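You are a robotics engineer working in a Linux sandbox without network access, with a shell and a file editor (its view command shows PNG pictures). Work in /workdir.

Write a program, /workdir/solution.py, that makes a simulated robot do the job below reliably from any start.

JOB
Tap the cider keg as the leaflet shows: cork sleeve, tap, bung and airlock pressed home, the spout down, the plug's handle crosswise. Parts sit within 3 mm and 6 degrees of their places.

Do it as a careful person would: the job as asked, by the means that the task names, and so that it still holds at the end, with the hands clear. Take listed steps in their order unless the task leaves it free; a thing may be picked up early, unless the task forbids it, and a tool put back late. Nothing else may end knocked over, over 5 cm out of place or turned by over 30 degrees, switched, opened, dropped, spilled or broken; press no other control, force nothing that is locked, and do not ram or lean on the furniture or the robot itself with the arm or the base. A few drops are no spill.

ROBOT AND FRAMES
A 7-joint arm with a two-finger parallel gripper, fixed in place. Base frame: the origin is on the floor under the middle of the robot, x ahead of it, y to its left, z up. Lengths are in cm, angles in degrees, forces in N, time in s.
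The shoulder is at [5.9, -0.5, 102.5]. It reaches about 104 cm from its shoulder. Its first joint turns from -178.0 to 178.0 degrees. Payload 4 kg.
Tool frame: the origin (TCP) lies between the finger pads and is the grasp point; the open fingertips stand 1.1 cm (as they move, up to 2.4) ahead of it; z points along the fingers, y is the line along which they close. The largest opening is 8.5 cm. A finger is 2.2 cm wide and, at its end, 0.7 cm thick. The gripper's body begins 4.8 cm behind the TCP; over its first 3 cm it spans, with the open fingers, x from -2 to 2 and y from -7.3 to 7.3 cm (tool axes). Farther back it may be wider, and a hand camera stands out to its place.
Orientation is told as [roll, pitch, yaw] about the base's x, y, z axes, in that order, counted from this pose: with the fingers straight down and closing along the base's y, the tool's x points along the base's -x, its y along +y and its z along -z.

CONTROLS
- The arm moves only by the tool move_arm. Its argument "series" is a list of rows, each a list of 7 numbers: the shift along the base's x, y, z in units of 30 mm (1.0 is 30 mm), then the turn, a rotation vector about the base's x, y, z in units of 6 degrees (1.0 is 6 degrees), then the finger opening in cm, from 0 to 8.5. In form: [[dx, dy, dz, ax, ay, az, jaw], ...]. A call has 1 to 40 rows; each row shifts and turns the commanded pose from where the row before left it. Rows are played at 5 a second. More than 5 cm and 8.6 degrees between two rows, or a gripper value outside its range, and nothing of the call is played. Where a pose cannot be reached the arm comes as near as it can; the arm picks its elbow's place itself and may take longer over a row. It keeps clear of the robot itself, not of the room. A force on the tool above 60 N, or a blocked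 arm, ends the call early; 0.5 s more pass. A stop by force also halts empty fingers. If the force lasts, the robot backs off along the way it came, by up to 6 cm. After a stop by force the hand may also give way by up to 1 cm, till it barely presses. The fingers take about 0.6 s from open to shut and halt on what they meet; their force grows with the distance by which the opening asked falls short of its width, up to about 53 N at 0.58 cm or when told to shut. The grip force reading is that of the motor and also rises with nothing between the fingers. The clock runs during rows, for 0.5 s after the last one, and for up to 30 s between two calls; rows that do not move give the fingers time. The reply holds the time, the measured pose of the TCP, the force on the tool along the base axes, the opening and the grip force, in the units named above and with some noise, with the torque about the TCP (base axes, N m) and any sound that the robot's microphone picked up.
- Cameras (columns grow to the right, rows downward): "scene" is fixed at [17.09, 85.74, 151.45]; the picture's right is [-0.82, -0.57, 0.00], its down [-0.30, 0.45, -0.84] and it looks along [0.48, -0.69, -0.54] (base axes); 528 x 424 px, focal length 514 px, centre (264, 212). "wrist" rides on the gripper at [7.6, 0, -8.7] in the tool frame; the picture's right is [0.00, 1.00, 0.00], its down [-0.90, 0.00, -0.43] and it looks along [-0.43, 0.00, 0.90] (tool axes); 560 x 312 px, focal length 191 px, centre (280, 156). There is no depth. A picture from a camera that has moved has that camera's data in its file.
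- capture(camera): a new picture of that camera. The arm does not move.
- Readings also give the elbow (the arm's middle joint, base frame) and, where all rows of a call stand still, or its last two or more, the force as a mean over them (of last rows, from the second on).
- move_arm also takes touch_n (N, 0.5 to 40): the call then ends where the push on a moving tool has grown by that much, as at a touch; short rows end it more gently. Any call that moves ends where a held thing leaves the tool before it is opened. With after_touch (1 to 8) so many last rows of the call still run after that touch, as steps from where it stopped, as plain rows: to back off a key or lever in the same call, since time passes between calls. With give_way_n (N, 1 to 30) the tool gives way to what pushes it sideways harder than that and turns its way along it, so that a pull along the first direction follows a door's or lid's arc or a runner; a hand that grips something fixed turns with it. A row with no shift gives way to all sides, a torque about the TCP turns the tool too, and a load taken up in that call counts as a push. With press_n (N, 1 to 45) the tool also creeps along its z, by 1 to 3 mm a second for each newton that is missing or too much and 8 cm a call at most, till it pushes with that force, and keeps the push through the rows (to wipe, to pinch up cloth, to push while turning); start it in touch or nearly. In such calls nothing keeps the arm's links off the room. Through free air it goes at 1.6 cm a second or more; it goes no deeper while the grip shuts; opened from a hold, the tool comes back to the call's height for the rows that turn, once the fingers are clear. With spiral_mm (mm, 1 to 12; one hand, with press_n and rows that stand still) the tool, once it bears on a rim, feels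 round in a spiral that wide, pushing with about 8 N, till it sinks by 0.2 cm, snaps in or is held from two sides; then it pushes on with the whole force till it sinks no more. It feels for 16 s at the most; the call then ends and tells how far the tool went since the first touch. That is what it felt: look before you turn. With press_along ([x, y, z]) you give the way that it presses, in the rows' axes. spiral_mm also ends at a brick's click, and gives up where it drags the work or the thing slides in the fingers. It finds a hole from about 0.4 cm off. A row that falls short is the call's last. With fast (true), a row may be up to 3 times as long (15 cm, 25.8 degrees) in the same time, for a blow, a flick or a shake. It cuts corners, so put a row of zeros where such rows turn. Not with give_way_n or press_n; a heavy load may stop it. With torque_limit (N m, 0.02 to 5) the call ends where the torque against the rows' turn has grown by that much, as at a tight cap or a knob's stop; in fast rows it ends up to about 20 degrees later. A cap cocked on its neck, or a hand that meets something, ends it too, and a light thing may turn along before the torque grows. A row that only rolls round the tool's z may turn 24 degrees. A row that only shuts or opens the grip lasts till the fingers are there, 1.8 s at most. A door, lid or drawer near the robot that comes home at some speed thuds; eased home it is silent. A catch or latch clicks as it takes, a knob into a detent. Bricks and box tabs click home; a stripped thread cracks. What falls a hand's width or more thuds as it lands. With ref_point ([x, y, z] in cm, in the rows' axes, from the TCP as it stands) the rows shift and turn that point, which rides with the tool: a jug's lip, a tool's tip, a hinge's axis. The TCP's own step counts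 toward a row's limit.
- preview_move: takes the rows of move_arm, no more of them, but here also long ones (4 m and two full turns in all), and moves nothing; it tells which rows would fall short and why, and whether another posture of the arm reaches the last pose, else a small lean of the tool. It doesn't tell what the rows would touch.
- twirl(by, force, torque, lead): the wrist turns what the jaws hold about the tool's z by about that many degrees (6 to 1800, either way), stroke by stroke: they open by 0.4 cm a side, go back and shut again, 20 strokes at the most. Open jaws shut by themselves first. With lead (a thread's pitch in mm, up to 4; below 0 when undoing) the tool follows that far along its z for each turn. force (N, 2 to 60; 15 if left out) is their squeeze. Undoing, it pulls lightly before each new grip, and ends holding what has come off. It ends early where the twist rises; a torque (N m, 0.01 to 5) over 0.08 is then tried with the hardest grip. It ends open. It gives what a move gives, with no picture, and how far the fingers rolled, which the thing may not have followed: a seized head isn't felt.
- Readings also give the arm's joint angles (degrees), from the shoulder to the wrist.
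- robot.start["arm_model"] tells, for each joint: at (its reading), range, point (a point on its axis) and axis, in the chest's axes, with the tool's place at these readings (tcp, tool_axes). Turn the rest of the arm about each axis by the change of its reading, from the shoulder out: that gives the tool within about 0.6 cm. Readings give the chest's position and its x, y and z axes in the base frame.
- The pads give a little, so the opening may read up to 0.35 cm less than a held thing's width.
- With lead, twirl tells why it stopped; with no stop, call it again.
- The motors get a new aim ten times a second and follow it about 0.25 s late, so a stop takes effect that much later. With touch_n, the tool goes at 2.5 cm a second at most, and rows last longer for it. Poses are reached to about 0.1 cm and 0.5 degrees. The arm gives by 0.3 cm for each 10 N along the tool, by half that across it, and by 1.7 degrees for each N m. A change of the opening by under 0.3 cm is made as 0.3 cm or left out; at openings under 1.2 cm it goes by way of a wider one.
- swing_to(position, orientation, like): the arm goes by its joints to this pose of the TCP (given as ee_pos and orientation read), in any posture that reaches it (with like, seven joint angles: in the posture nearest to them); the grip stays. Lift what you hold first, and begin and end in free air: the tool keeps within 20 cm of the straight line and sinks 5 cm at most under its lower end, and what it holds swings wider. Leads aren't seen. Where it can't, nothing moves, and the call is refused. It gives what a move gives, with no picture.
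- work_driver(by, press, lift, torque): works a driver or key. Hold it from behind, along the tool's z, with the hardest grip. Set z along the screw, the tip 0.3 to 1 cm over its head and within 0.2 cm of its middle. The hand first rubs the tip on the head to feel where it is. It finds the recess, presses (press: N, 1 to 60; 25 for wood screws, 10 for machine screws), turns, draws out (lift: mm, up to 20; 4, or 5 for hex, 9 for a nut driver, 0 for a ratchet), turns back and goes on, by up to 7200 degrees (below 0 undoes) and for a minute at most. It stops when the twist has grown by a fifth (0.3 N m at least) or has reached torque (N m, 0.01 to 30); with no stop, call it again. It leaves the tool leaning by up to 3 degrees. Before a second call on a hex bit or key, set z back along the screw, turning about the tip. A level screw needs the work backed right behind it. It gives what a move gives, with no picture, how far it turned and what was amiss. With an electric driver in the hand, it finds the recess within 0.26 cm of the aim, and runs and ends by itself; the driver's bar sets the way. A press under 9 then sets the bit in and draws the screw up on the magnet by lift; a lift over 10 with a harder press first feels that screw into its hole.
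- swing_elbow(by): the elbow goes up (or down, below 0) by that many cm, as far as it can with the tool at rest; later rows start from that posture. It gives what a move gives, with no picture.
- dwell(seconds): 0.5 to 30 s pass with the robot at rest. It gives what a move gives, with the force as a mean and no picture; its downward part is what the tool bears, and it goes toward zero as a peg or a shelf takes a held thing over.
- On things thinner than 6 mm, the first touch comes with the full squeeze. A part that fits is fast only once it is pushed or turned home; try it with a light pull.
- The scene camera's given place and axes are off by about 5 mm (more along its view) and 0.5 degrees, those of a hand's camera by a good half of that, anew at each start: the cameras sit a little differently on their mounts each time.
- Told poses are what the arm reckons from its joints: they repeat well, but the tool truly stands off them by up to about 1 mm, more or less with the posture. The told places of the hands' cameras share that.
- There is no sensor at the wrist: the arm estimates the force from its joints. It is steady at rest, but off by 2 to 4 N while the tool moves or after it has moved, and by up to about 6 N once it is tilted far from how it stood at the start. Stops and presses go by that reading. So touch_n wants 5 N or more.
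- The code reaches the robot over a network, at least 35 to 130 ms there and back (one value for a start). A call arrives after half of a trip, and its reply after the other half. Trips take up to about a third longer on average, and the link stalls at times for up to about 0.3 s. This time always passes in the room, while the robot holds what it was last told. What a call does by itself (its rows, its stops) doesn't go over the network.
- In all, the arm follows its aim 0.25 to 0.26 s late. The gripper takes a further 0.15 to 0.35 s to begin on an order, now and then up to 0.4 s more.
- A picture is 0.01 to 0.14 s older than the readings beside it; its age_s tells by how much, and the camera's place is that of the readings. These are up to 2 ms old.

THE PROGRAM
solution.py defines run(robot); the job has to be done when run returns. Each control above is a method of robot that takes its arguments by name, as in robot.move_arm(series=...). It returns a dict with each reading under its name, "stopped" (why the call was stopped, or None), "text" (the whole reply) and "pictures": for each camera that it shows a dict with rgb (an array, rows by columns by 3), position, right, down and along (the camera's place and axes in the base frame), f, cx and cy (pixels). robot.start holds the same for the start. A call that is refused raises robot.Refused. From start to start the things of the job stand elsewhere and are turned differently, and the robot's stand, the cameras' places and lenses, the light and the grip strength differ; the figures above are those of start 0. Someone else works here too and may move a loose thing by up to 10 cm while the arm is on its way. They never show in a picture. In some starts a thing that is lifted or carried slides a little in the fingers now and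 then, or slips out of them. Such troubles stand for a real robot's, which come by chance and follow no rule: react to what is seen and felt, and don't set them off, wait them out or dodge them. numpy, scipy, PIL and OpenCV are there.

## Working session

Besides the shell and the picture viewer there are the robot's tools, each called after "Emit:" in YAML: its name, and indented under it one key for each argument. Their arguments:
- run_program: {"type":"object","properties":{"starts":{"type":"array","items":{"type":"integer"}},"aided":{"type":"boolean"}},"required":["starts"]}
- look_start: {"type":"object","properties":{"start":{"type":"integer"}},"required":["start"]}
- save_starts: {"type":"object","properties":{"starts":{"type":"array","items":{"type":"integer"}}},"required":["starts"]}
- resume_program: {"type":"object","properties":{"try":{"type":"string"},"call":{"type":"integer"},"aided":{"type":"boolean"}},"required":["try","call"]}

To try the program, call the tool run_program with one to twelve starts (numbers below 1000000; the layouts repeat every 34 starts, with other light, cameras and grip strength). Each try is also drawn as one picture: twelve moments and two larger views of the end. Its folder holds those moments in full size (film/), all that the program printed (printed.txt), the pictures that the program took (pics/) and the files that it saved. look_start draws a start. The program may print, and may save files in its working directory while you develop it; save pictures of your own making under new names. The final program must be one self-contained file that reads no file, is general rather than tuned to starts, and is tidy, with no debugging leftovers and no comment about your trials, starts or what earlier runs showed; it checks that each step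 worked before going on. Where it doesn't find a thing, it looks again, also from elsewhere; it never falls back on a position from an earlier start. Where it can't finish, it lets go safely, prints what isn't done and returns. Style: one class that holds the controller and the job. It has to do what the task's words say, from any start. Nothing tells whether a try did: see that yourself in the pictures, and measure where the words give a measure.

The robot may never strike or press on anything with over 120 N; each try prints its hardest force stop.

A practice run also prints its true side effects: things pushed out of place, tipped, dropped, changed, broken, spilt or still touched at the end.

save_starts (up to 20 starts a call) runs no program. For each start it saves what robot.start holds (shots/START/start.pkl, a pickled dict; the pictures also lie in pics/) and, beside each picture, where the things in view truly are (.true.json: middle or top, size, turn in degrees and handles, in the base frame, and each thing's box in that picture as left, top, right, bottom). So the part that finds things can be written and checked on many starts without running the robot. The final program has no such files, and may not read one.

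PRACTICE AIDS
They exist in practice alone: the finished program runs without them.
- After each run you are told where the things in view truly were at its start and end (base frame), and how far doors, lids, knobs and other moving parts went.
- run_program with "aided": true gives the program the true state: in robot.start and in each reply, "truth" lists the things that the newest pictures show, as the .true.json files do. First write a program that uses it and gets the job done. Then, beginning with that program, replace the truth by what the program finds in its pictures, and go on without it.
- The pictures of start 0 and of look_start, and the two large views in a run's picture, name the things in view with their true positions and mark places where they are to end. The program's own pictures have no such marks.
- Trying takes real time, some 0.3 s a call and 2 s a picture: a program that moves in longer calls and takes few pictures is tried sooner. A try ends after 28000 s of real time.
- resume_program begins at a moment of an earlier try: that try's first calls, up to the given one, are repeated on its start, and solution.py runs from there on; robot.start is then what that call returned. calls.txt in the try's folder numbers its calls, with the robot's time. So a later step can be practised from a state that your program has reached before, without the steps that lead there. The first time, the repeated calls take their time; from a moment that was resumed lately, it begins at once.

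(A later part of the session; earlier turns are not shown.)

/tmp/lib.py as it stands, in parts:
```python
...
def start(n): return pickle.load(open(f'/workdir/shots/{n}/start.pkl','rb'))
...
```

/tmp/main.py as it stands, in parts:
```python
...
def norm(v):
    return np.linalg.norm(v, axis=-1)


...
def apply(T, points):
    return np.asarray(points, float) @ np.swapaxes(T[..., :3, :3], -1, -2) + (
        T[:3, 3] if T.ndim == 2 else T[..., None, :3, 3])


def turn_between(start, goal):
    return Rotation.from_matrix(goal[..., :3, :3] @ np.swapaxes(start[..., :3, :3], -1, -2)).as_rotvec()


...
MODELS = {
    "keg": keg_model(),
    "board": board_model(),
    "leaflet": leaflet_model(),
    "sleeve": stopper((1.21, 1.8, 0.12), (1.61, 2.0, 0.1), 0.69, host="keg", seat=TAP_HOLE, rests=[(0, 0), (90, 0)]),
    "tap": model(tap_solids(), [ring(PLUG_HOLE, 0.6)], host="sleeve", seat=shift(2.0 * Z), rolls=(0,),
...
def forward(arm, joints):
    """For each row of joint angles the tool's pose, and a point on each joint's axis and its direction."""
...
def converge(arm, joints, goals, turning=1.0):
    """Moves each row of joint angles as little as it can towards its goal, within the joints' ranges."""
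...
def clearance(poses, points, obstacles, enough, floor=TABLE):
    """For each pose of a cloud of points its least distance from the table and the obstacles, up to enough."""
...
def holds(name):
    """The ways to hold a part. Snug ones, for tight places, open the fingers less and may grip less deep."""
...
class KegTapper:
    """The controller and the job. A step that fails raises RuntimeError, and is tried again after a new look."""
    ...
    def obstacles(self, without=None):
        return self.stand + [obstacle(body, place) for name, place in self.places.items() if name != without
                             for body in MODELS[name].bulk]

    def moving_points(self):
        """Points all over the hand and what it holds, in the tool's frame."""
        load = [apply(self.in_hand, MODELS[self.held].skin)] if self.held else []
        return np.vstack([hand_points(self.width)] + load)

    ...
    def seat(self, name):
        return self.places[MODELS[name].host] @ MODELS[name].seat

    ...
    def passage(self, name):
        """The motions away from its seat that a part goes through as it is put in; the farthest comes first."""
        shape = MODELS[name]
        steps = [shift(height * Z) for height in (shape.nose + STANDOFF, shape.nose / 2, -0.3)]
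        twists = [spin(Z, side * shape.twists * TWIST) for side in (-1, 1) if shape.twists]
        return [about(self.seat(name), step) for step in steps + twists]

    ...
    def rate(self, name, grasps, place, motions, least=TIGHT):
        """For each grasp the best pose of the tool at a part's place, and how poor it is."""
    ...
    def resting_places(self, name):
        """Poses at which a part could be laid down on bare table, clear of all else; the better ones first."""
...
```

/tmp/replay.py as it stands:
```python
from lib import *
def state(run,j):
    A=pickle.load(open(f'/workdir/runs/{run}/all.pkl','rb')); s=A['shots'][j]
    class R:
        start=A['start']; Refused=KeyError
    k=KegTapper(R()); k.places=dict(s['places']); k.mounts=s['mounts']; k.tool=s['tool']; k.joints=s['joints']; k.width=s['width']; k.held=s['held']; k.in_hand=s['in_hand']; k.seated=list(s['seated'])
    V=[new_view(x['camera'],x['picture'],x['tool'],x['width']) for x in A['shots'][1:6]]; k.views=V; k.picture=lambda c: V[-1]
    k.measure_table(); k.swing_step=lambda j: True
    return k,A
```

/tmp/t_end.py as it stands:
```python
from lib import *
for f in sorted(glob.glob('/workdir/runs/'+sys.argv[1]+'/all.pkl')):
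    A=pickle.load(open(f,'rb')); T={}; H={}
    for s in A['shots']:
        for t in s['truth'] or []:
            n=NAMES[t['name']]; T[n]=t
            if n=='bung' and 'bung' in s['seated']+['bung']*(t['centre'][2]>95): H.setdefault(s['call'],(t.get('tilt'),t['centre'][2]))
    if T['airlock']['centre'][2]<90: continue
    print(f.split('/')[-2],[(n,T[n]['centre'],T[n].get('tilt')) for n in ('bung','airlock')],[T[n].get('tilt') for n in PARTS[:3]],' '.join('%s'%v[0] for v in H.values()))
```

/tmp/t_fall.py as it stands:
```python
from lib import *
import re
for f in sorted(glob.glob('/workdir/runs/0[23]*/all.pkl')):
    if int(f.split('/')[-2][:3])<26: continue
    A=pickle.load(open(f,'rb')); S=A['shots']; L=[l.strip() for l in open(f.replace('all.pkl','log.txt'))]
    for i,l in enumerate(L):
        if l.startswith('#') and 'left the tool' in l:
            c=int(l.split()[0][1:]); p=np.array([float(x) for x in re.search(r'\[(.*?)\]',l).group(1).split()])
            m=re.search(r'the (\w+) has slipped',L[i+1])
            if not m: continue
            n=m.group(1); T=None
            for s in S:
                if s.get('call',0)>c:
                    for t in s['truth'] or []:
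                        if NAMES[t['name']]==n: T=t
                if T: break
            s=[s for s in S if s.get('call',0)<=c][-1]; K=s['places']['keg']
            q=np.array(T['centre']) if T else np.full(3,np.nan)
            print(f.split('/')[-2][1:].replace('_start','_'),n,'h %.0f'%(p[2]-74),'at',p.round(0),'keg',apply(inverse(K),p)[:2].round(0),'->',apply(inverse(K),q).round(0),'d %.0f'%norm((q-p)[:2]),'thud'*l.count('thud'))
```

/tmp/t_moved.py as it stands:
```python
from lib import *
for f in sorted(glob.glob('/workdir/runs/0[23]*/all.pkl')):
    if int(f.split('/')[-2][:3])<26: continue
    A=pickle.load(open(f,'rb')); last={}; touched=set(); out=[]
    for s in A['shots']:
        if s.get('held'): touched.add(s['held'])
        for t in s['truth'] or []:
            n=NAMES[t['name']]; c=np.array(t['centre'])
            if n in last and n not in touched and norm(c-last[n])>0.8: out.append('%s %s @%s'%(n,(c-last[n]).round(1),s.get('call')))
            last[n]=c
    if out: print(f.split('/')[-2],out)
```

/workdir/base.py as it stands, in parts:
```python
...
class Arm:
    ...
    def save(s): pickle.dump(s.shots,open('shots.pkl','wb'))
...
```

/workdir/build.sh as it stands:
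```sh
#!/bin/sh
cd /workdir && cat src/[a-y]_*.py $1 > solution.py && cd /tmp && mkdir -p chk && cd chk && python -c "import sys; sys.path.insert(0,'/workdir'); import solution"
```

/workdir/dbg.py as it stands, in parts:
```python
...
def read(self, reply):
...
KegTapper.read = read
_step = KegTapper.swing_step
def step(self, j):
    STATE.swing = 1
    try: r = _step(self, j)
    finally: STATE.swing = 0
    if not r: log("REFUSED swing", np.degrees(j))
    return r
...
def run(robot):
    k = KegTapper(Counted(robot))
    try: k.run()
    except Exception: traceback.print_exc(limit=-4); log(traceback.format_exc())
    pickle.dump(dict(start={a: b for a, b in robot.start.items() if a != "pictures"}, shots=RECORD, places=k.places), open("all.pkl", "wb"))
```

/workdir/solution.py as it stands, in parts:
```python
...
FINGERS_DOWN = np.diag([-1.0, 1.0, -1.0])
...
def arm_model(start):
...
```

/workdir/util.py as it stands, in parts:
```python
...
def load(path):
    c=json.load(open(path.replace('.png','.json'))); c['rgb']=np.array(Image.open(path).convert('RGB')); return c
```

Emit:
run_program:
  starts: [102,104,106,107,109,110,117,119,121,123,132,133]
  aided: true

```text
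start 102: the program ran to its end; ended at 634 s after 294 calls; force stops 0; side effects: none; picture: runs/036_start102/film.png
truly, at the start (base frame, cm): tap plug middle [67.9, 18.7, 76.5], turned 30.0 degrees; cork sleeve middle [51.5, 25.6, 76.4], turned -90.0 degrees; wooden tap middle [52.3, 15.6, 78.1], turned -90.0 degrees; wooden bung middle [58.7, 37.9, 75.7], turned -142.0 degrees; white airlock middle [66.3, 11.9, 75.6], turned -178.0 degrees
truly, at the end (base frame, cm): tap plug middle [52.9, -2.0, 85.5], turned -92.0 degrees; cork sleeve middle [58.9, -2.0, 84.0], turned -90.0 degrees; wooden tap middle [53.9, -2.0, 83.5], turned -90.0 degrees; wooden bung middle [69.4, -2.0, 95.9], turned 180.0 degrees; white airlock middle [69.4, -2.0, 99.3], turned -129.0 degrees
The keg is tapped.

start 104: the program ran to its end; ended at 664 s after 332 calls; force stops 0; side effects: none; picture: runs/036_start104/film.png
truly, at the start (base frame, cm): tap plug middle [57.7, 40.9, 76.5], turned 80.0 degrees; cork sleeve middle [33.4, 55.7, 76.4], turned -86.0 degrees; wooden tap middle [34.9, 45.8, 78.1], turned -86.0 degrees; wooden bung middle [52.6, 52.7, 75.7], turned 2.0 degrees; white airlock middle [38.6, 38.2, 75.6], turned 3.0 degrees
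truly, at the end (base frame, cm): tap plug middle [33.0, 23.0, 85.4], turned 88.0 degrees; cork sleeve middle [38.9, 23.0, 84.0], turned -90.0 degrees; wooden tap middle [33.9, 23.0, 83.5], turned -90.0 degrees; wooden bung middle [49.4, 23.0, 95.9], turned 90.0 degrees; white airlock middle [49.4, 22.9, 99.3], turned -106.0 degrees
The keg is tapped.

start 106: the program ran to its end; ended at 546 s after 263 calls; force stops 0; side effects: none; picture: runs/036_start106/film.png
truly, at the start (base frame, cm): tap plug middle [40.4, 29.1, 76.5], turned 51.0 degrees; cork sleeve middle [52.9, 51.7, 76.4], turned -67.0 degrees; wooden tap middle [57.4, 42.7, 78.1], turned -67.0 degrees; wooden bung middle [46.6, 42.6, 75.7], turned -126.0 degrees; white airlock middle [46.6, 47.3, 75.6], turned -104.0 degrees
truly, at the end (base frame, cm): tap plug middle [42.9, 17.9, 85.5], turned 90.0 degrees; cork sleeve middle [48.9, 18.0, 84.0], turned -90.0 degrees; wooden tap middle [43.9, 18.0, 83.5], turned -90.0 degrees; wooden bung middle [59.4, 18.0, 95.9], turned -90.0 degrees; white airlock middle [59.4, 18.0, 99.3], turned -133.0 degrees
The keg is tapped.

start 107: the program ran to its end; ended at 833 s after 412 calls; force stops 0; side effects: none; picture: runs/036_start107/film.png
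truly, at the start (base frame, cm): tap plug middle [49.4, 47.4, 76.5], turned 7.0 degrees; cork sleeve middle [35.0, 61.2, 76.4], turned -97.0 degrees; wooden tap middle [34.6, 51.2, 78.1], turned -97.0 degrees; wooden bung middle [25.8, 63.8, 75.8], turned 67.0 degrees; white airlock middle [44.8, 72.5, 75.6], turned 166.0 degrees
truly, at the end (base frame, cm): tap plug middle [33.0, 28.0, 85.5], turned -90.0 degrees; cork sleeve middle [38.9, 28.0, 84.0], turned -90.0 degrees; wooden tap middle [33.9, 28.0, 83.5], turned -90.0 degrees; wooden bung middle [49.4, 28.0, 95.9], turned 180.0 degrees; white airlock middle [49.4, 28.0, 99.3], turned -166.0 degrees
The keg is tapped.

start 109: the program ran to its end; ended at 792 s after 391 calls; force stops 0; side effects: none; picture: runs/036_start109/film.png
truly, at the start (base frame, cm): tap plug middle [44.1, 26.5, 75.5], turned 88.0 degrees; cork sleeve middle [35.9, 46.9, 76.4], turned -96.0 degrees; wooden tap middle [35.6, 36.8, 78.1], turned -96.0 degrees; wooden bung middle [50.0, 35.6, 75.7], turned 14.0 degrees; white airlock middle [28.8, 48.4, 75.8], turned -165.0 degrees; fittings board middle [37.5, 40.7, 75.7], turned -96.0 degrees
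truly, at the end (base frame, cm): tap plug middle [33.0, 13.0, 85.5], turned 90.0 degrees; cork sleeve middle [38.9, 13.0, 84.0], turned -90.0 degrees; wooden tap middle [33.9, 13.0, 83.5], turned -90.0 degrees; wooden bung middle [49.4, 13.0, 95.9], turned 90.0 degrees; white airlock middle [49.4, 13.0, 99.3], turned -97.0 degrees; fittings board middle [37.5, 40.7, 75.7], turned -96.0 degrees
The keg is tapped.

start 110: the program ran to its end; ended at 779 s after 390 calls; force stops 1, the hardest at 65 N; side effects: none; picture: runs/036_start110/film.png
truly, at the start (base frame, cm): tap plug middle [26.8, 36.4, 76.5], turned 94.0 degrees; cork sleeve middle [36.5, 38.2, 76.4], turned -88.0 degrees; wooden tap middle [37.6, 28.2, 78.1], turned -88.0 degrees; wooden bung middle [35.6, 43.9, 75.7], turned 140.0 degrees; white airlock middle [53.1, 32.1, 75.6], turned 30.0 degrees; fittings board middle [39.0, 32.3, 75.7], turned -88.0 degrees
truly, at the end (base frame, cm): tap plug middle [32.9, 8.0, 85.5], turned 90.0 degrees; cork sleeve middle [38.9, 8.0, 84.0], turned -90.0 degrees; wooden tap middle [33.9, 8.0, 83.5], turned -90.0 degrees; wooden bung middle [49.4, 8.0, 95.9], turned 180.0 degrees; white airlock middle [49.4, 8.0, 99.3], turned 122.0 degrees; fittings board middle [39.0, 32.3, 75.7], turned -88.0 degrees
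The keg is tapped.

start 117: the program ran to its end; ended at 692 s after 334 calls; force stops 0; side effects: none; picture: runs/036_start117/film.png
truly, at the start (base frame, cm): tap plug middle [75.3, 4.9, 76.5], turned 93.0 degrees; cork sleeve middle [49.4, 4.3, 76.4], turned -92.0 degrees; wooden tap middle [49.8, -5.8, 78.1], turned -92.0 degrees; wooden bung middle [69.1, -4.4, 75.7], turned -140.0 degrees; white airlock middle [66.3, -15.8, 75.6], turned -137.0 degrees
truly, at the end (base frame, cm): tap plug middle [48.0, -27.0, 85.5], turned 90.0 degrees; cork sleeve middle [53.8, -27.0, 84.0], turned -90.0 degrees; wooden tap middle [48.9, -27.0, 83.5], turned -90.0 degrees; wooden bung middle [64.4, -27.0, 95.9], turned -90.0 degrees; white airlock middle [64.5, -27.0, 99.3], turned 179.0 degrees
The keg is tapped.

start 119: the program ran to its end; ended at 798 s after 420 calls; force stops 0; side effects: none; picture: runs/036_start119/film.png
truly, at the start (base frame, cm): tap plug middle [42.3, 56.9, 76.5], turned 91.0 degrees; cork sleeve middle [38.5, 42.6, 76.4], turned -94.0 degrees; wooden tap middle [38.5, 32.5, 78.1], turned -94.0 degrees; wooden bung middle [55.4, 38.9, 75.7], turned 165.0 degrees; white airlock middle [51.9, 50.1, 75.6], turned -44.0 degrees; fittings board middle [40.3, 36.4, 75.7], turned -94.0 degrees
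truly, at the end (base frame, cm): tap plug middle [37.9, 13.0, 85.5], turned -90.0 degrees; cork sleeve middle [43.9, 13.0, 84.0], turned -90.0 degrees; wooden tap middle [38.9, 13.0, 83.5], turned -90.0 degrees; wooden bung middle [54.4, 13.0, 95.9], turned -90.0 degrees; white airlock middle [54.4, 13.0, 99.3], turned 138.0 degrees; fittings board middle [40.3, 36.4, 75.7], turned -94.0 degrees
The keg is tapped.

start 121: the program ran to its end; ended at 1326 s after 797 calls; force stops 0; side effects: keg lock on the floor; picture: runs/036_start121/film.png
truly, at the start (base frame, cm): tap plug middle [28.5, 40.6, 76.5], turned -71.0 degrees; cork sleeve middle [45.2, 47.2, 76.4], turned -81.0 degrees; wooden tap middle [47.5, 37.5, 78.1], turned -81.0 degrees; wooden bung middle [62.6, 48.2, 75.7], turned -35.0 degrees; white airlock middle [58.7, 39.5, 75.6], turned -174.0 degrees
truly, at the end (base frame, cm): tap plug middle [33.0, 13.0, 85.5], turned 90.0 degrees; cork sleeve middle [38.9, 13.0, 84.0], turned -90.0 degrees; wooden tap middle [33.9, 13.0, 83.5], turned -90.0 degrees; wooden bung middle [49.4, 13.0, 95.9], turned 90.0 degrees
Not done: airlock: the airlock is not to be seen.

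start 123: the program ran to its end; ended at 674 s after 319 calls; force stops 0; side effects: none; picture: runs/036_start123/film.png
truly, at the start (base frame, cm): tap plug middle [51.8, 33.9, 76.5], turned 127.0 degrees; cork sleeve middle [36.7, 49.0, 76.4], turned -90.0 degrees; wooden tap middle [37.5, 39.0, 78.1], turned -90.0 degrees; wooden bung middle [35.9, 29.6, 75.7], turned 4.0 degrees; white airlock middle [34.6, 58.5, 75.6], turned -142.0 degrees
truly, at the end (base frame, cm): tap plug middle [32.9, 18.0, 85.5], turned -90.0 degrees; cork sleeve middle [38.9, 18.0, 84.0], turned -90.0 degrees; wooden tap middle [33.9, 18.0, 83.5], turned -90.0 degrees; wooden bung middle [49.4, 18.0, 95.9], turned 180.0 degrees; white airlock middle [49.4, 18.0, 99.3], turned 137.0 degrees
The keg is tapped.

start 132: the program ran to its end; ended at 574 s after 302 calls; force stops 0; side effects: none; picture: runs/036_start132/film.png
truly, at the start (base frame, cm): tap plug middle [30.6, 57.6, 76.5], turned 66.0 degrees; cork sleeve middle [35.3, 47.9, 76.4], turned -97.0 degrees; wooden tap middle [34.8, 37.9, 78.1], turned -97.0 degrees; wooden bung middle [54.0, 36.5, 75.7], turned 13.0 degrees; white airlock middle [52.4, 49.3, 75.6], turned 60.0 degrees
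truly, at the end (base frame, cm): tap plug middle [33.0, 18.0, 85.5], turned -90.0 degrees; cork sleeve middle [38.9, 18.0, 84.0], turned -90.0 degrees; wooden tap middle [33.9, 18.0, 83.5], turned -90.0 degrees; wooden bung middle [49.4, 18.0, 95.9], turned 90.0 degrees; white airlock middle [49.4, 18.0, 99.3], turned 121.0 degrees
The keg is tapped.

start 133: the program ran to its end; ended at 1193 s after 595 calls; force stops 0; side effects: none; picture: runs/036_start133/film.png
truly, at the start (base frame, cm): tap plug middle [56.9, 52.4, 76.5], turned 79.0 degrees; cork sleeve middle [36.7, 49.0, 76.4], turned -90.0 degrees; wooden tap middle [37.5, 39.0, 78.1], turned -90.0 degrees; wooden bung middle [27.1, 44.8, 75.7], turned -105.0 degrees; white airlock middle [53.7, 41.9, 75.6], turned -59.0 degrees
truly, at the end (base frame, cm): tap plug middle [32.9, 18.0, 85.5], turned -91.0 degrees; cork sleeve middle [38.9, 18.0, 84.0], turned -90.0 degrees; wooden tap middle [33.9, 18.0, 83.5], turned -90.0 degrees; wooden bung middle [49.4, 18.0, 95.8], turned -90.0 degrees; white airlock middle [49.4, 18.1, 99.3], turned -82.0 degrees
The keg is tapped.
```

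```bash
cd /tmp; export OMP_NUM_THREADS=1; python brief.py '036_*' | cut -c1-200 | grep -v "^fit [a-z]* @[0-9]* t[0-9]* | w[^|]*$" | grep -v "^$" | head -120; python t_end.py '036_*' | cut -c1-130; python t_fall.py | grep ^36
```

```text
===== 036_start102
   sits plug False off [-0.03  0.11  0.43] ang [ 0.11  0.67 -2.32] sup 0.71
   > press plug @141 t315
end ['> withdraw @288 t620']
===== 036_start104
   sits plug False off [-0.02  0.16  0.27] ang [-0.5  -0.62 -2.13] sup 0.80
   > press plug @148 t307
   refusal: it found no way there; nothing moved
   refusal: it found no way there; nothing moved
end ['> withdraw @325 t645']
===== 036_start106
end ['> withdraw @256 t527']
===== 036_start107
   in hand plug shift [ 0.49 -0.01 -0.69] turn [ 0.  0. -0.] err [-0.01  0.26  0.85]
fit bung @146 t298 | w4.0 o5.4 c3.1 z [ 0.55 -0.02 -0.83]   | w4.0 o5.4 c2.6 z [-0.    0.08 -1.  ]  
   > draw_out @243 t503
   refusal: it found no way there; nothing moved
end ['> withdraw @405 t812']
===== 036_start109
   < pick False cpu 0.1
   > find plug @109 t245 | w1.1 o2.5 c2.8 z [-0.05 -0.69 -0.72] rests 52 [ 0.09 -0.87  0.48] 
   > lay_down @138 t303 | w1.1 o2.5 c2.9 z [-0.05  0.52 -0.85] rests 52 [0. 0. 1.] 
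   > lay_down @170 t361 | w4.0 o5.3 c0.0 z [-0.  0. -1.]  
   > straighten airlock @340 t686
end ['> withdraw @385 t771']
===== 036_start110
   RAISE the arm was stopped on its way (the force on the tool passed its limit at 65 N (the readings are from after the stop); the commanded pose is now
   > start_afresh @72 t163 | w2.6 o4.0 c2.3 z [ 0.01  0.   -1.  ]  
     #147 w0.00 f [ 0.4 -1.3  1.3] the held thing left the tool; the commanded pose i thud
   RAISE the plug has slipped out of the fingers
   > find plug @147 t321 | w4.0 o4.7 c4.3 z [-0.02 -0.49 -0.87] rests 52 [0. 0. 1.] 
   > lay_down @175 t384 | w4.0 o5.3 c0.0 z [ 0.01  0.   -1.  ]  
   < pick False cpu 0.2
   > find plug @194 t422 | w4.0 o5.3 c0.0 z [-0.   -0.02 -1.  ]  
end ['> withdraw @384 t761']
===== 036_start117
   refusal: it found no way there; nothing moved
end ['> withdraw @328 t674']
===== 036_start119
   < pick False cpu 0.1
   > find sleeve @36 t85 | w3.2 o4.6 c2.2 z [ 0.24  0.05 -0.97]  
fit bung @172 t334 | w4.0 o5.4 c2.6 z [ 0.01  0.01 -1.  ]   | w4.0 o5.4 c2.6 z [ 0.14  0.1  -0.99]  
   > draw_out @267 t523
   refusal: it found no way there; nothing moved
   refusal: it found no way there; nothing moved
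end ['> withdraw @413 t781']
===== 036_start121
   > lay_down @235 t503
     #239 w2.19 f [-0.9 -0.6  0.5] the held thing left the tool; the commanded pose i thud
   RAISE the airlock has slipped out of the fingers
   > find airlock @239 t508
     #241 w8.53 f [-1.3 -1.5  0.3]  thud, thud
     #242 w8.53 f [ 0.7 -2.6  1.7]  thud, thud
   RAISE the airlock is not to be seen
   > start_afresh @292 t585
   > find airlock @313 t614
   RAISE the airlock is not to be seen
   > start_afresh @366 t688
   > find airlock @389 t719
   RAISE the airlock is not to be seen
   > start_afresh @439 t794
   > find airlock @459 t822
   RAISE the airlock is not to be seen
   > start_afresh @522 t906
   > find airlock @544 t935
   RAISE the airlock is not to be seen
   > start_afresh @612 t1049
   > find airlock @631 t1076
   RAISE the airlock is not to be seen
   > start_afresh @696 t1185
   > find airlock @717 t1213
   RAISE the airlock is not to be seen
end ['> withdraw @792 t1318']
===== 036_start123
   sits plug False off [-0.01  0.1   0.21] ang [ 1.36  0.51 -0.5 ] sup 0.87
   > press plug @146 t320
     #183 w2.81 f [ 1.1  0.9 -4.3] stopped in row 7: the held thing left the tool; th
   RAISE the bung has slipped out of the fingers
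   > find bung @183 t390 | w4.0 o5.4 c2.6 z [ 0.02 -0.01 -1.  ]  
   refusal: it found no way there; nothing moved
end ['> withdraw @313 t655']
===== 036_start132
end ['> withdraw @298 t562']
===== 036_start133
     #117 w0.00 f [-1.  -0.6  0. ] the held thing left the tool; the commanded pose i
   RAISE the plug has slipped out of the fingers
   > find plug @117 t252 | w4.0 o5.3 c2.0 z [ 0.3   0.07 -0.95] rests 52 [ 0.68 -0.7  -0.21] 
   > lay_down @138 t293 | w4.0 o4.7 c4.3 z [-0.24  0.22 -0.94] rests 52 [0. 0. 1.] 
   > lay_down @169 t352 | w4.0 o5.3 c0.0 z [ 0. -0. -1.]  
     #201 w0.00 f [ 0.7 -2.   1.1] the held thing left the tool; the commanded pose i
   RAISE the plug has slipped out of the fingers
   > find plug @201 t416 | w4.0 o4.7 c5.4 z [ 0.13 -0.63 -0.77] rests 52 [0. 0. 1.] 
   > lay_down @229 t472
   in hand plug shift [-0.57 -0.13  0.61] turn [-0.  0. -0.] err [ 0.02  0.19 -0.05] | w4.0 o5.3 c0.0 z [-0.09 -0.24 -0.97]  
   < pick False cpu 0.1
   > find plug @247 t506 | w4.0 o5.3 c1.2 z [-0.26 -0.35 -0.9 ] rests 52 [0. 0. 1.] 
   > lay_down @272 t550
     #276 w0.00 f [ 0.4 -4.2  2.4] the held thing left the tool; the commanded pose i
   RAISE the plug has slipped out of the fingers
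   > start_afresh @276 t557 | w4.0 o4.7 c6.0 z [ 0.18 -0.37 -0.91] rests 52 [0. 0. 1.] 
   < pick False cpu 0.2
   > find plug @310 t628 | w4.0 o4.7 c4.3 z [ 0.15 -0.39 -0.91] rests 52 [0. 0. 1.] 
   > lay_down @334 t680
     #341 w0.00 f [ 1.3 -1.5  1. ] the held thing left the tool; the commanded pose i
   RAISE the plug has slipped out of the fingers
   > start_afresh @341 t694
   > find plug @371 t750 | w1.1 o2.5 c2.9 z [-0.43  0.35 -0.83] rests 52 [0. 0. 1.] 
   > lay_down @394 t808 | w4.0 o5.3 c0.0 z [ 0.11  0.23 -0.97]  
end ['> withdraw @588 t1172']
036_start102 [('bung', [69.4, -2.0, 95.9], 1), ('airlock', [69.4, -2.0, 99.3], 1)] [90, 90, 1] 2 0 0 0 0 0 1 1 1 1 1 1 1 1
036_start104 [('bung', [49.4, 23.0, 95.9], 1), ('airlock', [49.4, 22.9, 99.3], 1)] [90, 90, 0] 2 6 6 0 0 0 0 0 1 1 1 1 1 1 1 1
036_start106 [('bung', [59.4, 18.0, 95.9], 0), ('airlock', [59.4, 18.0, 99.3], 0)] [90, 90, 1] 1 2 2 2 2 2 0 0 0 0 0 0 0 0
036_start107 [('bung', [49.4, 28.0, 95.9], 0), ('airlock', [49.4, 28.0, 99.3], 0)] [90, 90, 0] 1 2 2 3 3 4 4 1 4 1 1 0 0 0 0 0 0 0
036_start109 [('bung', [49.4, 13.0, 95.9], 1), ('airlock', [49.4, 13.0, 99.3], 1)] [90, 90, 0] 1 2 2 1 1 1 1 1 2 2 1 1 1 1 1 1 1 1
036_start110 [('bung', [49.4, 8.0, 95.9], 0), ('airlock', [49.4, 8.0, 99.3], 0)] [90, 90, 0] 1 1 1 0 0 0 0 0 0 0 0 0 0 0 0 0
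036_start117 [('bung', [64.4, -27.0, 95.9], 1), ('airlock', [64.5, -27.0, 99.3], 1)] [90, 90, 1] 0 2 2 3 3 3 3 3 1 1 1 1 1 1 1 1
036_start119 [('bung', [54.4, 13.0, 95.9], 0), ('airlock', [54.4, 13.0, 99.3], 0)] [90, 90, 0] 0 20 20 16 16 16 16 10 4 6 6 0 0 0 
036_start123 [('bung', [49.4, 18.0, 95.9], 0), ('airlock', [49.4, 18.0, 99.3], 0)] [90, 90, 1] 2 1 1 1 1 1 0 0 0 0 0 0 0 0
036_start132 [('bung', [49.4, 18.0, 95.9], 0), ('airlock', [49.4, 18.0, 99.3], 0)] [90, 90, 1] 1 1 1 0 0 0 0 0 0 0 0 0 0 0 0 0
036_start133 [('bung', [49.4, 18.0, 95.8], 2), ('airlock', [49.4, 18.1, 99.3], 2)] [90, 90, 1] 0 3 3 0 0 0 0 0 2 2 2 2 2 2 2 2
36_110 plug h 20 at [33. 13. 94.] keg [-16.   5.] -> [-14.   7.   1.] d 3 thud
36_121 airlock h 27 at [ 57.  17. 101.] keg [8. 4.] -> [ 12.  79. -72.] d 75 thud
36_123 bung h 10 at [34. 30. 84.] keg [-15.  12.] -> [-15.  12.   2.] d 1 
36_133 plug h 11 at [55. 52. 85.] keg [ 6. 34.] -> [12. 34.  1.] d 6 
36_133 plug h 14 at [38.  0. 88.] keg [-12. -18.] -> [-19. -18.   1.] d 7 
36_133 plug h 7 at [ 50. -18.  81.] keg [  1. -36.] -> [ -3. -32.   1.] d 6 
36_133 plug h 7 at [ 41. -28.  81.] keg [ -8. -46.] -> [ -9. -47.   2.] d 1 
```

```bash
cd /workdir/runs; grep -n "fit tap" -A14 036_start110/log.txt | cut -c1-220; sed -n 64,74p 036_start110/calls.txt; grep -n "fit airlock" -A34 036_start121/log.txt | cut -c1-170; for s in 109 110 119 133; do grep -B4 "< pick False" 036_start$s/log.txt | cut -c1-120 | grep -v "^--" | tr -s ' ' | tr '\n' '|'; echo; done; cd /tmp; python t_moved.py | grep ^036
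```

```text
76:> fit tap @69 t142
77-  > put_in tap @69 t142
78-    > fetch tap @69 t142
79-      plan tap w2.6 o4.0 c2.3 z [ 0.01  0.01 -1.  ] rests 0 [] cpu 11
80-      > pick tap @69 t142
81-        #72 [44.35  9.44 95.47] w8.53 f [-1.9  0.7  2.7] the force on the tool passed its limit at 65 N (th  
82-        RAISE the arm was stopped on its way (the force on the tool passed its limit at 65 N (the readings are from after the stop); the commanded pose is now the measured one)
83-      RAISE the arm was stopped on its way (the force on the tool passed its limit at 65 N (the readings are from after the stop); the commanded pose is now the measured one)
84-    RAISE the arm was stopped on its way (the force on the tool passed its limit at 65 N (the readings are from after the stop); the commanded pose is now the measured one)
85-  > start_afresh @72 t163
86-    > back_off @72 t163
87-      > ease @72 t163
88-      #73 [43.26 10.04 98.15] w8.53 f [ 0.7 -0.1  1.6]   
89-    > survey @73 t165
90-      #74 picture scene no 11
64 132.3 s swing_to
65 136.3 s swing_to
66 139.4 s swing_to
67 141.0 s swing_to
68 142.1 s swing_to
69 142.2 s capture
70 155.9 s swing_to
71 159.5 s swing_to
72 163.3 s swing_to
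73 165.0 s move_arm
74 165.1 s capture
219:> fit airlock @220 t446
220-  > put_in airlock @220 t446
221-    > fetch airlock @220 t446
222-      #221 picture scene no 28
223-      plan airlock w7.4 o8.1 c7.1 z [-0.    0.04 -1.  ] rests 28 [0.96 0.27 0.04] cpu 36
224-      > pick airlock @221 t446
225-        #227 picture wrist no 29
226-        #228 [59.31 39.06 82.44] w8.13 f [-0.6 -1.8  0.6]   
227-        #229 [59.36 39.28 78.5 ] w8.13 f [ 0.1 -1.1  1.6]   
228-        #230 [59.32 39.22 76.3 ] w8.13 f [ 0.  -1.2  1.4]   
229-        #231 [59.3  39.26 76.49] w8.13 f [ 0.2 -1.3  1.5]   
230-        #232 [59.31 39.27 76.54] w7.40 f [ 0.35 -1.15  1.64]   
231-        #233 [59.31 39.27 76.54] w7.40 f [ 0.35 -1.14  1.61]   
232-        > lift @233 t500
233-          #234 [59.4  39.34 82.55] w7.40 f [ 0.1 -1.5 -0.1]   
234-        #235 picture wrist no 30
235-        in hand airlock shift [0.07 0.14 0.06] turn [-0.  0.  0.] None err [ 0.06 -0.09 -0.01]
236-      < pick True cpu 0.3
237-      > lay_down @235 t503
238-        > bring @235 t503
239-          #239 [ 57.05  17.12 101.46] w2.19 f [-0.9 -0.6  0.5] the held thing left the tool; the commanded pose i thud 
240-          RAISE the airlock has slipped out of the fingers
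241-        RAISE the airlock has slipped out of the fingers
242-      RAISE the airlock has slipped out of the fingers
243-    RAISE the airlock has slipped out of the fingers
244-  > put_in airlock @239 t508
245-    > fetch airlock @239 t508
246-      > find airlock @239 t508
247-        #240 [ 57.09  17.1  101.53] w8.53 f [-0.91  0.09  0.6 ]   
248-        #241 [ 57.9   17.23 101.37] w8.53 f [-1.3 -1.5  0.3]  thud, thud 
249-        #242 [58.56 24.83 95.57] w8.53 f [ 0.7 -2.6  1.7]  thud, thud 
250-        #244 picture wrist no 31
251-        #245 picture scene no 32
252-        > search_part airlock @245 t515
253-        < search_part (None, 0) cpu 0.0
 #103 picture scene no 16| plan plug w1.1 o2.5 c2.2 z [-0.03 -0.46 -0.89] rests 52 [-0.84 -0.31 0.46] cpu 10| > pick plug @103 t222| #109 picture wrist no 17| < pick False cpu 0.1|
 plan plug w4.0 o5.3 c0.0 z [ 0.01 0. -1. ] rests 0 [] cpu 3| > pick plug @187 t406| #188 [37.4 52.94 79.92] w8.53 f [-1.15 0.15 3.13] | #194 picture wrist no 32| < pick False cpu 0.2|
 #33 [36.32 42.48 78.23] w4.61 f [-0.1 -1. 0. ] | #34 [36.32 42.48 78.2 ] w0.00 f [-0.04 -0.89 -0.02] | #35 [36.32 42.48 78.2 ] w4.64 f [-0.05 -0.89 -0.02] | #36 [34.72 42.45 84.14] w4.64 f [ 0.5 -2.3 -1.1] | < pick False cpu 0.1|
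 plan plug w4.0 o5.3 c0.0 z [-0.09 -0.24 -0.97] rests 0 [] cpu 3| > pick plug @243 t498| #244 [ 57.8 -10.67 81.63] w8.51 f [ 1.64 -1.62 0.04] | #247 picture wrist no 40| < pick False cpu 0.1| #304 picture scene no 54| plan plug w4.0 o4.7 c6.0 z [ 0.18 -0.37 -0.91] rests 52 [0. 0. 1.] cpu 9| > pick plug @304 t597| #310 picture wrist no 55| < pick False cpu 0.2|
036_start119 ['sleeve [ 3.  -0.5 -0.1] @40']
036_start123 ['bung [-1.2 -0.1  0. ] @193']
```

```bash
cd /workdir; python - <<'EOF'
s=open('dbg.py').read()
s=s.replace('''    STATE.swing = 1
    try: r = _step(self, j)
    finally: STATE.swing = 0
''','''    STATE.swing = 1; j0 = self.joints; t0 = STATE.t
    try: r = _step(self, j)
    finally:
        STATE.swing = 0
        SWINGS.append(dict(call=STATE.call, a=j0, b=j, c=self.joints, places=dict(self.places), held=self.held, in_hand=self.in_hand, width=self.width, t=STATE.t - t0))
''').replace('_step = KegTapper.swing_step','SWINGS = []\n_step = KegTapper.swing_step').replace('shots=RECORD, places=k.places','shots=RECORD, swings=SWINGS, places=k.places')
open('dbg.py','w').write(s)
open('dbg2.py','w').write(s+'''
PARTS = PARTS[:2]
KegTapper.confirm = lambda self, name: None
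''')
EOF
./build.sh dbg2.py; cd /tmp; export OMP_NUM_THREADS=1; cat > t_121.py <<'EOF'
from replay import *
k,A=state('036_start121',28); n='airlock'; k.lay[n]=k.places[n]; k.part=n
g=holds(n); tools,taking=k.rate(n,g,k.places[n],[]); putting=k.rate(n,g,k.seat(n),k.passage(n))[1]
c=g.cost+taking+putting
for i in np.argsort(c)[:4]: print(g.width[i],g.opening[i],g.cost[i].round(1),taking[i].round(1),putting[i].round(1),tools[i,:3,2].round(2))
for i in np.argsort(g.cost+taking)[:4]: print('take',g.width[i],g.opening[i],g.cost[i].round(1),taking[i].round(1),putting[i].round(1),tools[i,:3,2].round(2))
print({m:p[:3,3].round(1) for m,p in k.places.items()})
P=list(k.resting_places(n)); print(np.unique(np.array([apply(p,MODELS[n].middle)[:2] for p in P]).round(),axis=0))
from PIL import Image
Image.fromarray(np.asarray(A['shots'][29]['picture']['rgb'])).resize((1120,624)).save('/tmp/o.png')
EOF
python t_121.py
```

```text
3.3 4.699999999999999 0.0 inf 0.3 [-0.1  -0.99 -0.04]
3.3 4.699999999999999 0.0 inf 0.3 [-0.1  -0.99 -0.04]
3.3 4.699999999999999 0.0 inf 2.4 [-0.1  -0.99 -0.04]
3.3 4.699999999999999 0.0 inf 0.3 [-0.1  -0.99 -0.04]
take 7.4 8.1 7.1 3.2 inf [-0.    0.04 -1.  ]
take 7.4 8.1 7.4 3.1 inf [-0.    0.04 -1.  ]
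take 7.4 8.1 7.1 3.6 inf [-0.    0.04 -1.  ]
take 7.4 8.1 7.4 3.6 inf [-0.    0.04 -1.  ]
{'keg': array([49.4, 12.9, 74. ]), 'board': array([48.4, 41.6, 74. ]), 'leaflet': array([69.8, 47.2, 74. ]), 'tap': array([37. , 12.9, 84. ]), 'sleeve': array([39. , 12.9, 84. ]), 'bung': array([49.4, 12.9, 95.8]), 'airlock': array([58.5, 37.7, 75.5]), 'plug': array([33. , 12.9, 85.4])}
[[ 43. -32.]
 [ 43. -31.]
 [ 44. -25.]
 [ 49. -29.]]
```

Emit:
run_program:
  starts: [110]
  aided: true

```text
start 110: the program ran to its end; ended at 304 s after 135 calls; force stops 1, the hardest at 66 N; side effects: none; picture: runs/037_start110/film.png
truly, at the start (base frame, cm): tap plug middle [26.8, 36.4, 76.5], turned 94.0 degrees; cork sleeve middle [36.5, 38.2, 76.4], turned -88.0 degrees; wooden tap middle [37.6, 28.2, 78.1], turned -88.0 degrees; wooden bung middle [35.6, 43.9, 75.7], turned 140.0 degrees; white airlock middle [53.1, 32.1, 75.6], turned 30.0 degrees; fittings board middle [39.0, 32.3, 75.7], turned -88.0 degrees
truly, at the end (base frame, cm): tap plug middle [26.8, 36.4, 76.5], turned 94.0 degrees; cork sleeve middle [38.9, 8.0, 84.0], turned -90.0 degrees; wooden tap middle [33.9, 8.0, 83.5], turned -90.0 degrees; wooden bung middle [35.6, 43.9, 75.7], turned 140.0 degrees; white airlock middle [53.1, 32.1, 75.6], turned 30.0 degrees; fittings board middle [39.0, 32.3, 75.7], turned -88.0 degrees
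The keg is tapped.
```

View /tmp/o.png

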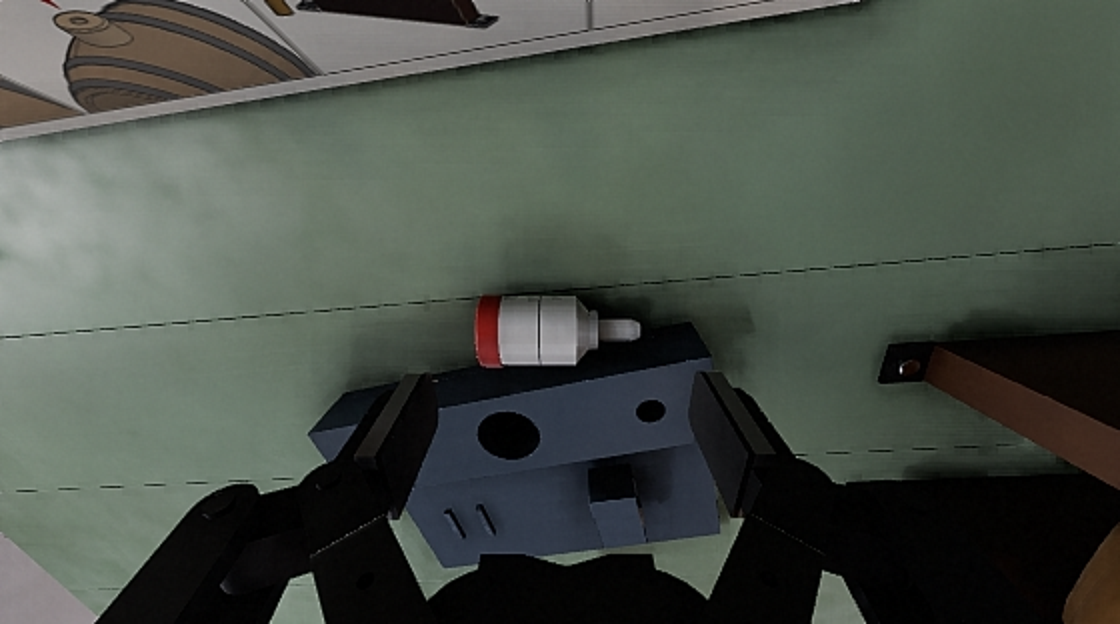

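```bash
cd /tmp; export OMP_NUM_THREADS=1; cat > t_sw.py <<'EOF'
from lib import *
for f in sorted(glob.glob('/workdir/runs/'+sys.argv[1]+'/all.pkl')):
    A=pickle.load(open(f,'rb')); k=KegTapper(Record(start=A['start'])); D=[]
    for s in A['swings']:
        d=np.degrees(np.abs(s['b']-s['c']).max()); D.append(d)
        if d>float(sys.argv[2]):
            k.places=s['places']; k.held=s['held']; k.in_hand=s['in_hand']; k.width=s['width']
            J=np.linspace(s['a'],s['b'],15); T=forward(k.arm,J)[0]; g=clearance(T,k.moving_points(),k.obstacles(without=k.held),9)
            Tc=forward(k.arm,s['c'][None])[0]
            print(f.split('/')[-2],s['call'],'t %.1f'%s['t'],'\n a',np.degrees(s['a']).round(),'\n b',np.degrees(s['b']).round(),'\n c',np.degrees(s['c']).round(),'\n gaps',g.round(1),'\n a',T[0,:3,3],'b',T[-1,:3,3],'c',Tc[0,:3,3],clearance(Tc,k.moving_points(),k.obstacles(without=k.held),9), 'z',T[0,:3,2],T[-1,:3,2])
    print(np.percentile(D,(50,75,90,97,100)).round(1),len(D))
EOF
python t_sw.py '037_*' 8
```

```text
037_start110 19 t 2.6 
 a [  7.   8.   2. 121. -49.  46. -53.] 
 b [  9.  -1.  12. 140. -86.  38. -38.] 
 c [  1.  -1.   4. 140. -86.  38. -38.] 
 gaps [4.1 4.2 4.4 4.4 4.3 4.4 4.3 4.2 4.3 4.2 4.  3.9 4.  4.1 4.2] 
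 a [42.39 20.1  99.36] b [ 41.95  17.25 101.7 ] c [ 41.98  17.25 101.73] [4.21] z [ 0.19  0.56 -0.81] [ 0.52  0.59 -0.62]
037_start110 72 t 3.7 
 a [ -11.  -15.  -26.  144.  -74.   14. -119.] 
 b [   4.   33.  -56.  112. -146.  -53.  -76.] 
 c [  -3.   15.  -42.  119. -132.  -50.  -80.] 
 gaps [3.1 3.6 4.1 4.3 4.4 4.1 3.4 2.9 2.4 2.2 2.3 2.3 2.5 3.  4.2] 
 a [ 38.57  15.69 101.16] b [33.43 26.07 88.7 ] c [44.68  9.36 95.52] [-0.01] z [ 0.64  0.32 -0.7 ] [ 0.01  0.01 -1.  ]
[ 1.   2.1  3.7  5.9 17.6] 80
```

```bash
cd /tmp; export OMP_NUM_THREADS=1; cat > t_sw2.py <<'EOF'
from lib import *
A=pickle.load(open('/workdir/runs/037_start110/all.pkl','rb')); k=KegTapper(Record(start=A['start']))
s=[s for s in A['swings'] if s['call']==72][0]
J=np.linspace(s['a'],s['b'],11); T=forward(k.arm,J)[0]
for t in T: print(t[:3,3],t[:3,2])
print('c',forward(k.arm,s['c'][None])[0][0][:3,[3,2]].T)
g=s['a']+(s['c']-s['a'])/.78; print(forward(k.arm,g[None])[0][0][:3,[3,2]].T)
S=A['swings']; D=np.array([np.degrees(np.abs(s['b']-s['a']).max()) for s in S]); t=np.array([s['t'] for s in S])
for lo,hi in((0,10),(10,20),(20,30),(30,40),(40,50),(50,60),(60,80)):
    m=(D>lo)&(D<=hi); print(lo,m.sum(),np.sort(t[m]).round(1)[:8])
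print(np.degrees(k.arm.limits).T)
import json; json.dump(dict(a=np.degrees(s['a']).tolist(),b=np.degrees(s['b']).tolist()),open('/tmp/ab.json','w'))
EOF
python t_sw2.py; cat ab.json
```

```text
[ 38.57  15.69 101.16] [ 0.64  0.32 -0.7 ]
[ 41.56  16.57 101.81] [ 0.67  0.3  -0.68]
[ 43.99  17.42 101.84] [ 0.68  0.27 -0.68]
[ 45.77  18.26 101.22] [ 0.68  0.24 -0.7 ]
[46.8  19.13 99.98] [ 0.65  0.21 -0.73]
[46.98 20.06 98.2 ] [ 0.61  0.17 -0.77]
[46.21 21.09 96.05] [ 0.54  0.13 -0.83]
[44.44 22.24 93.74] [ 0.45  0.1  -0.89]
[41.66 23.48 91.54] [ 0.32  0.07 -0.94]
[37.94 24.78 89.76] [ 0.18  0.04 -0.98]
[33.43 26.07 88.7 ] [ 0.01  0.01 -1.  ]
c [[44.68  9.36 95.52]
 [ 0.38 -0.24 -0.89]]
[[36.12 10.99 92.93]
 [ 0.   -0.3  -0.95]]
0 29 [0.8 0.8 0.8 0.9 0.9 0.9 0.9 0.9]
10 13 [1.3 1.3 1.4 1.5 1.5 1.5 1.6 1.6]
20 8 [ 1.7  1.8  2.   2.1  2.1  2.1  2.2 14.7]
30 12 [2.2 2.3 2.4 2.4 2.5 2.5 2.5 2.6]
40 13 [2.8 2.9 2.9 2.9 2.9 3.  3.  3. ]
50 3 [3.3 3.5 3.6]
60 2 [3.7 4. ]
[[-175. -126. -175.    2. -175. -117. -175.]
 [ 175.  126.  175.  145.  175.  117.  175.]]
{"a": [-11.1, -14.7, -26.1, 143.7, -74.5, 13.700000000000001, -119.4], "b": [4.342940550020724, 32.65329457632346, -56.042067298310954, 112.40574854044141, -145.63979099819664, -52.52992226328923, -75.50500073931872]}
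```

```bash
cd /tmp; export OMP_NUM_THREADS=1; cat >> t_sw2.py <<'EOF'
print('----')
Tb=T[-1]; Tc=forward(k.arm,s['c'][None])[0][0]
rng=np.random.default_rng(0); G=converge(k.arm,s['b']+rng.normal(0,1.0,(3000,7)),np.tile(Tb,(3000,1,1))); G=converge(k.arm,G,np.tile(Tb,(3000,1,1)))
ok=norm(forward(k.arm,G)[0][:,:3,3]-Tb[:3,3])<.1; G=G[ok]; out=[]
for g in G:
    J=np.linspace(s['a'],g,40); P=forward(k.arm,J)[0]; d=norm(P[:,:3,3]-Tc[:3,3])+10*norm(turn_between(P,Tc)); out.append((d.min(),d.argmin()/39,np.degrees(g).round(),np.degrees(J[d.argmin()]).round()))
for o in sorted(out,key=lambda o:o[0])[:3]: print(o)
EOF
python t_sw2.py | sed -n '/----/,$p'; grep -n "" /workdir/runs/037_start110/calls.txt | sed -n 68,75p; python - <<'EOF'
from lib import *
A=pickle.load(open('/workdir/runs/037_start110/all.pkl','rb'))
for s in A['swings']:
    D=np.degrees(np.abs(s['b']-s['a']).max())
    if 69<s['call']<73 or abs(s['t']-.75-.047*D)>.45: print(s['call'],D.round(),round(s['t'],1),np.degrees(s['a']).round(),np.degrees(s['b']).round(),np.degrees(s['c']-s['b']).round())
EOF
```

```text
----
(np.float64(11.703214799428014), np.float64(0.07692307692307693), array([  87.,   84.,  122.,  115.,  110., -116.,   37.]), array([  -4.,   -7.,  -15.,  141.,  -60.,    4., -107.]))
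(np.float64(12.570529940822619), np.float64(0.6410256410256411), array([  35.,   22.,  -11.,  113., -174.,  -45.,  -47.]), array([  18.,    9.,  -17.,  124., -138.,  -24.,  -73.]))
(np.float64(12.570608662055673), np.float64(0.6410256410256411), array([  35.,   22.,  -11.,  113., -174.,  -45.,  -47.]), array([  18.,    9.,  -17.,  124., -138.,  -24.,  -73.]))
68:68 144.3 s swing_to
69:69 144.4 s capture
70:70 159.0 s swing_to
71:71 162.6 s swing_to
72:72 166.3 s swing_to
73:73 168.1 s move_arm
74:74 168.2 s capture
75:75 169.3 s swing_to
2 4.0 2.3 [ 45.   9.  -2.  84.   0.  87. 134.] [ 45.  10.  -2.  88.   0.  82. 133.] [-0.  0. -0. -0.  0.  0. -0.]
17 3.0 1.8 [ 21.  24.   2.  99. -20.  61. -69.] [ 22.  23.   2.  97. -20.  64. -71.] [ 0.  0.  0. -0. -0.  0.  0.]
26 3.0 31.2 [  42.    1.   -6.  124. -142.  -54. -101.] [  44.    2.   -7.  124. -142.  -55. -104.] [-0.  0.  0.  0.  0.  0.  0.]
38 10.0 2.7 [  43.   34.  -27.  109. -137.  -39.  -97.] [  41.   29.  -23.  111. -141.  -46.  -86.] [-0.  0. -0. -0.  0. -0.  0.]
61 8.0 2.8 [  60.   31.    1.  103. -146.  -81. -108.] [  60.   25.    1.   99. -146.  -89. -103.] [-0. -0. -0.  0. -0.  0.  0.]
70 23.0 14.7 [-44.  18.  -0. 126. -46.  66. -72.] [-56.  -5.  -9. 144. -62.  54. -62.] [ 4. -0.  4.  0.  0. -0. -0.]
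71 55.0 3.6 [-52.  -5.  -5. 144. -61.  53. -62.] [ -10.  -15.  -25.  144.  -76.   13. -117.] [-1. -0. -1. -0.  2.  0. -2.]
72 71.0 3.7 [ -11.  -15.  -26.  144.  -74.   14. -119.] [   4.   33.  -56.  112. -146.  -53.  -76.] [ -7. -18.  15.   7.  14.   3.  -5.]
80 14.0 3.7 [  38.   26.  -33.  103. -142.  -55.  -91.] [  25.   22.  -39.  109. -144.  -41.  -80.] [ 1. -0.  1. -0. -1. -0.  1.]
92 44.0 4.5 [ 41.  25.  30. 101. -32.  66. -57.] [ 43.  22.  20.  94. -10.  73. -13.] [-1.  0. -2. -0.  1.  0. -1.]
98 7.0 27.7 [ 44.  -1.  -3. 126.  38.  54.  80.] [ 48.   1.  -6. 127.  38.  55.  72.] [-0.  0. -0. -0.  0.  0.  0.]
110 2.0 3.0 [ 22.  30. -32. 109.  22.  46. 118.] [ 21.  30. -31. 111.  23.  44. 118.] [-0.  0. -0. -0. -0.  0. -0.]
130 2.0 1.7 [-15.  19.  44. 133. -47.  77. -55.] [-13.  17.  44. 134. -48.  76. -58.] [ 0.  0. -0. -0.  0.  0. -0.]
```

```bash
cd /workdir; cat > exp1.py <<'EOF'


def run(robot):
    np.set_printoptions(precision=1, suppress=True, linewidth=200)
    arm = arm_model(robot.start); S = Record(t=robot.start["time_s"], j=np.array(robot.start["joint angles"]))
    a = np.array([-11.1, -14.7, -26.1, 143.7, -74.5, 13.7, -119.4]); b = np.array([4.3, 32.7, -56.0, 112.4, -145.6, -52.5, -75.5])
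    def sw(j, tag):
        tool = forward(arm, np.radians(j)[None])[0][0]; turn = tool[:3, :3] @ FINGERS_DOWN
        angles = np.arctan2((turn[2, 1], -turn[2, 0], turn[1, 0]), (turn[2, 2], norm(turn[:2, 0]), turn[0, 0]))
        try: r = robot.swing_to(position=tool[:3, 3].tolist(), like=list(map(float, j)), orientation=np.degrees(angles).tolist())
        except robot.Refused as e: print(tag, "REFUSED", j); return
        D = np.abs(np.array(r["joint angles"]) - S.j).max(); t = r["time_s"] - S.t; S.t = r["time_s"]; S.j = np.array(r["joint angles"])
        print(tag, "D %.0f excess %.1f" % (D, t - .75 - .047 * D), "miss", (S.j - j).round(), r["stopped"] or "")
        return r
    for s in np.linspace(0, 1, 7)[1:]: r = sw(a + s * (b - a), "small %.2f" % s)
    print(r["text"][:600])
    for s in np.linspace(1, 0, 4)[1:]: sw(a + s * (b - a), "back %.2f" % s)
    off = np.array([-60, 0, 0, 0, 0, 0, 0])
    sw(a + off / 2, "off"); sw(a + off, "off")
    for s in (1, .8, .6, .4):
        sw(a + off + s * (b - a), "fwd %.1f" % s); sw(a + off, "back")
EOF
cat src/[a-d]_*.py exp1.py > solution.py
```

```text
(no output)
```

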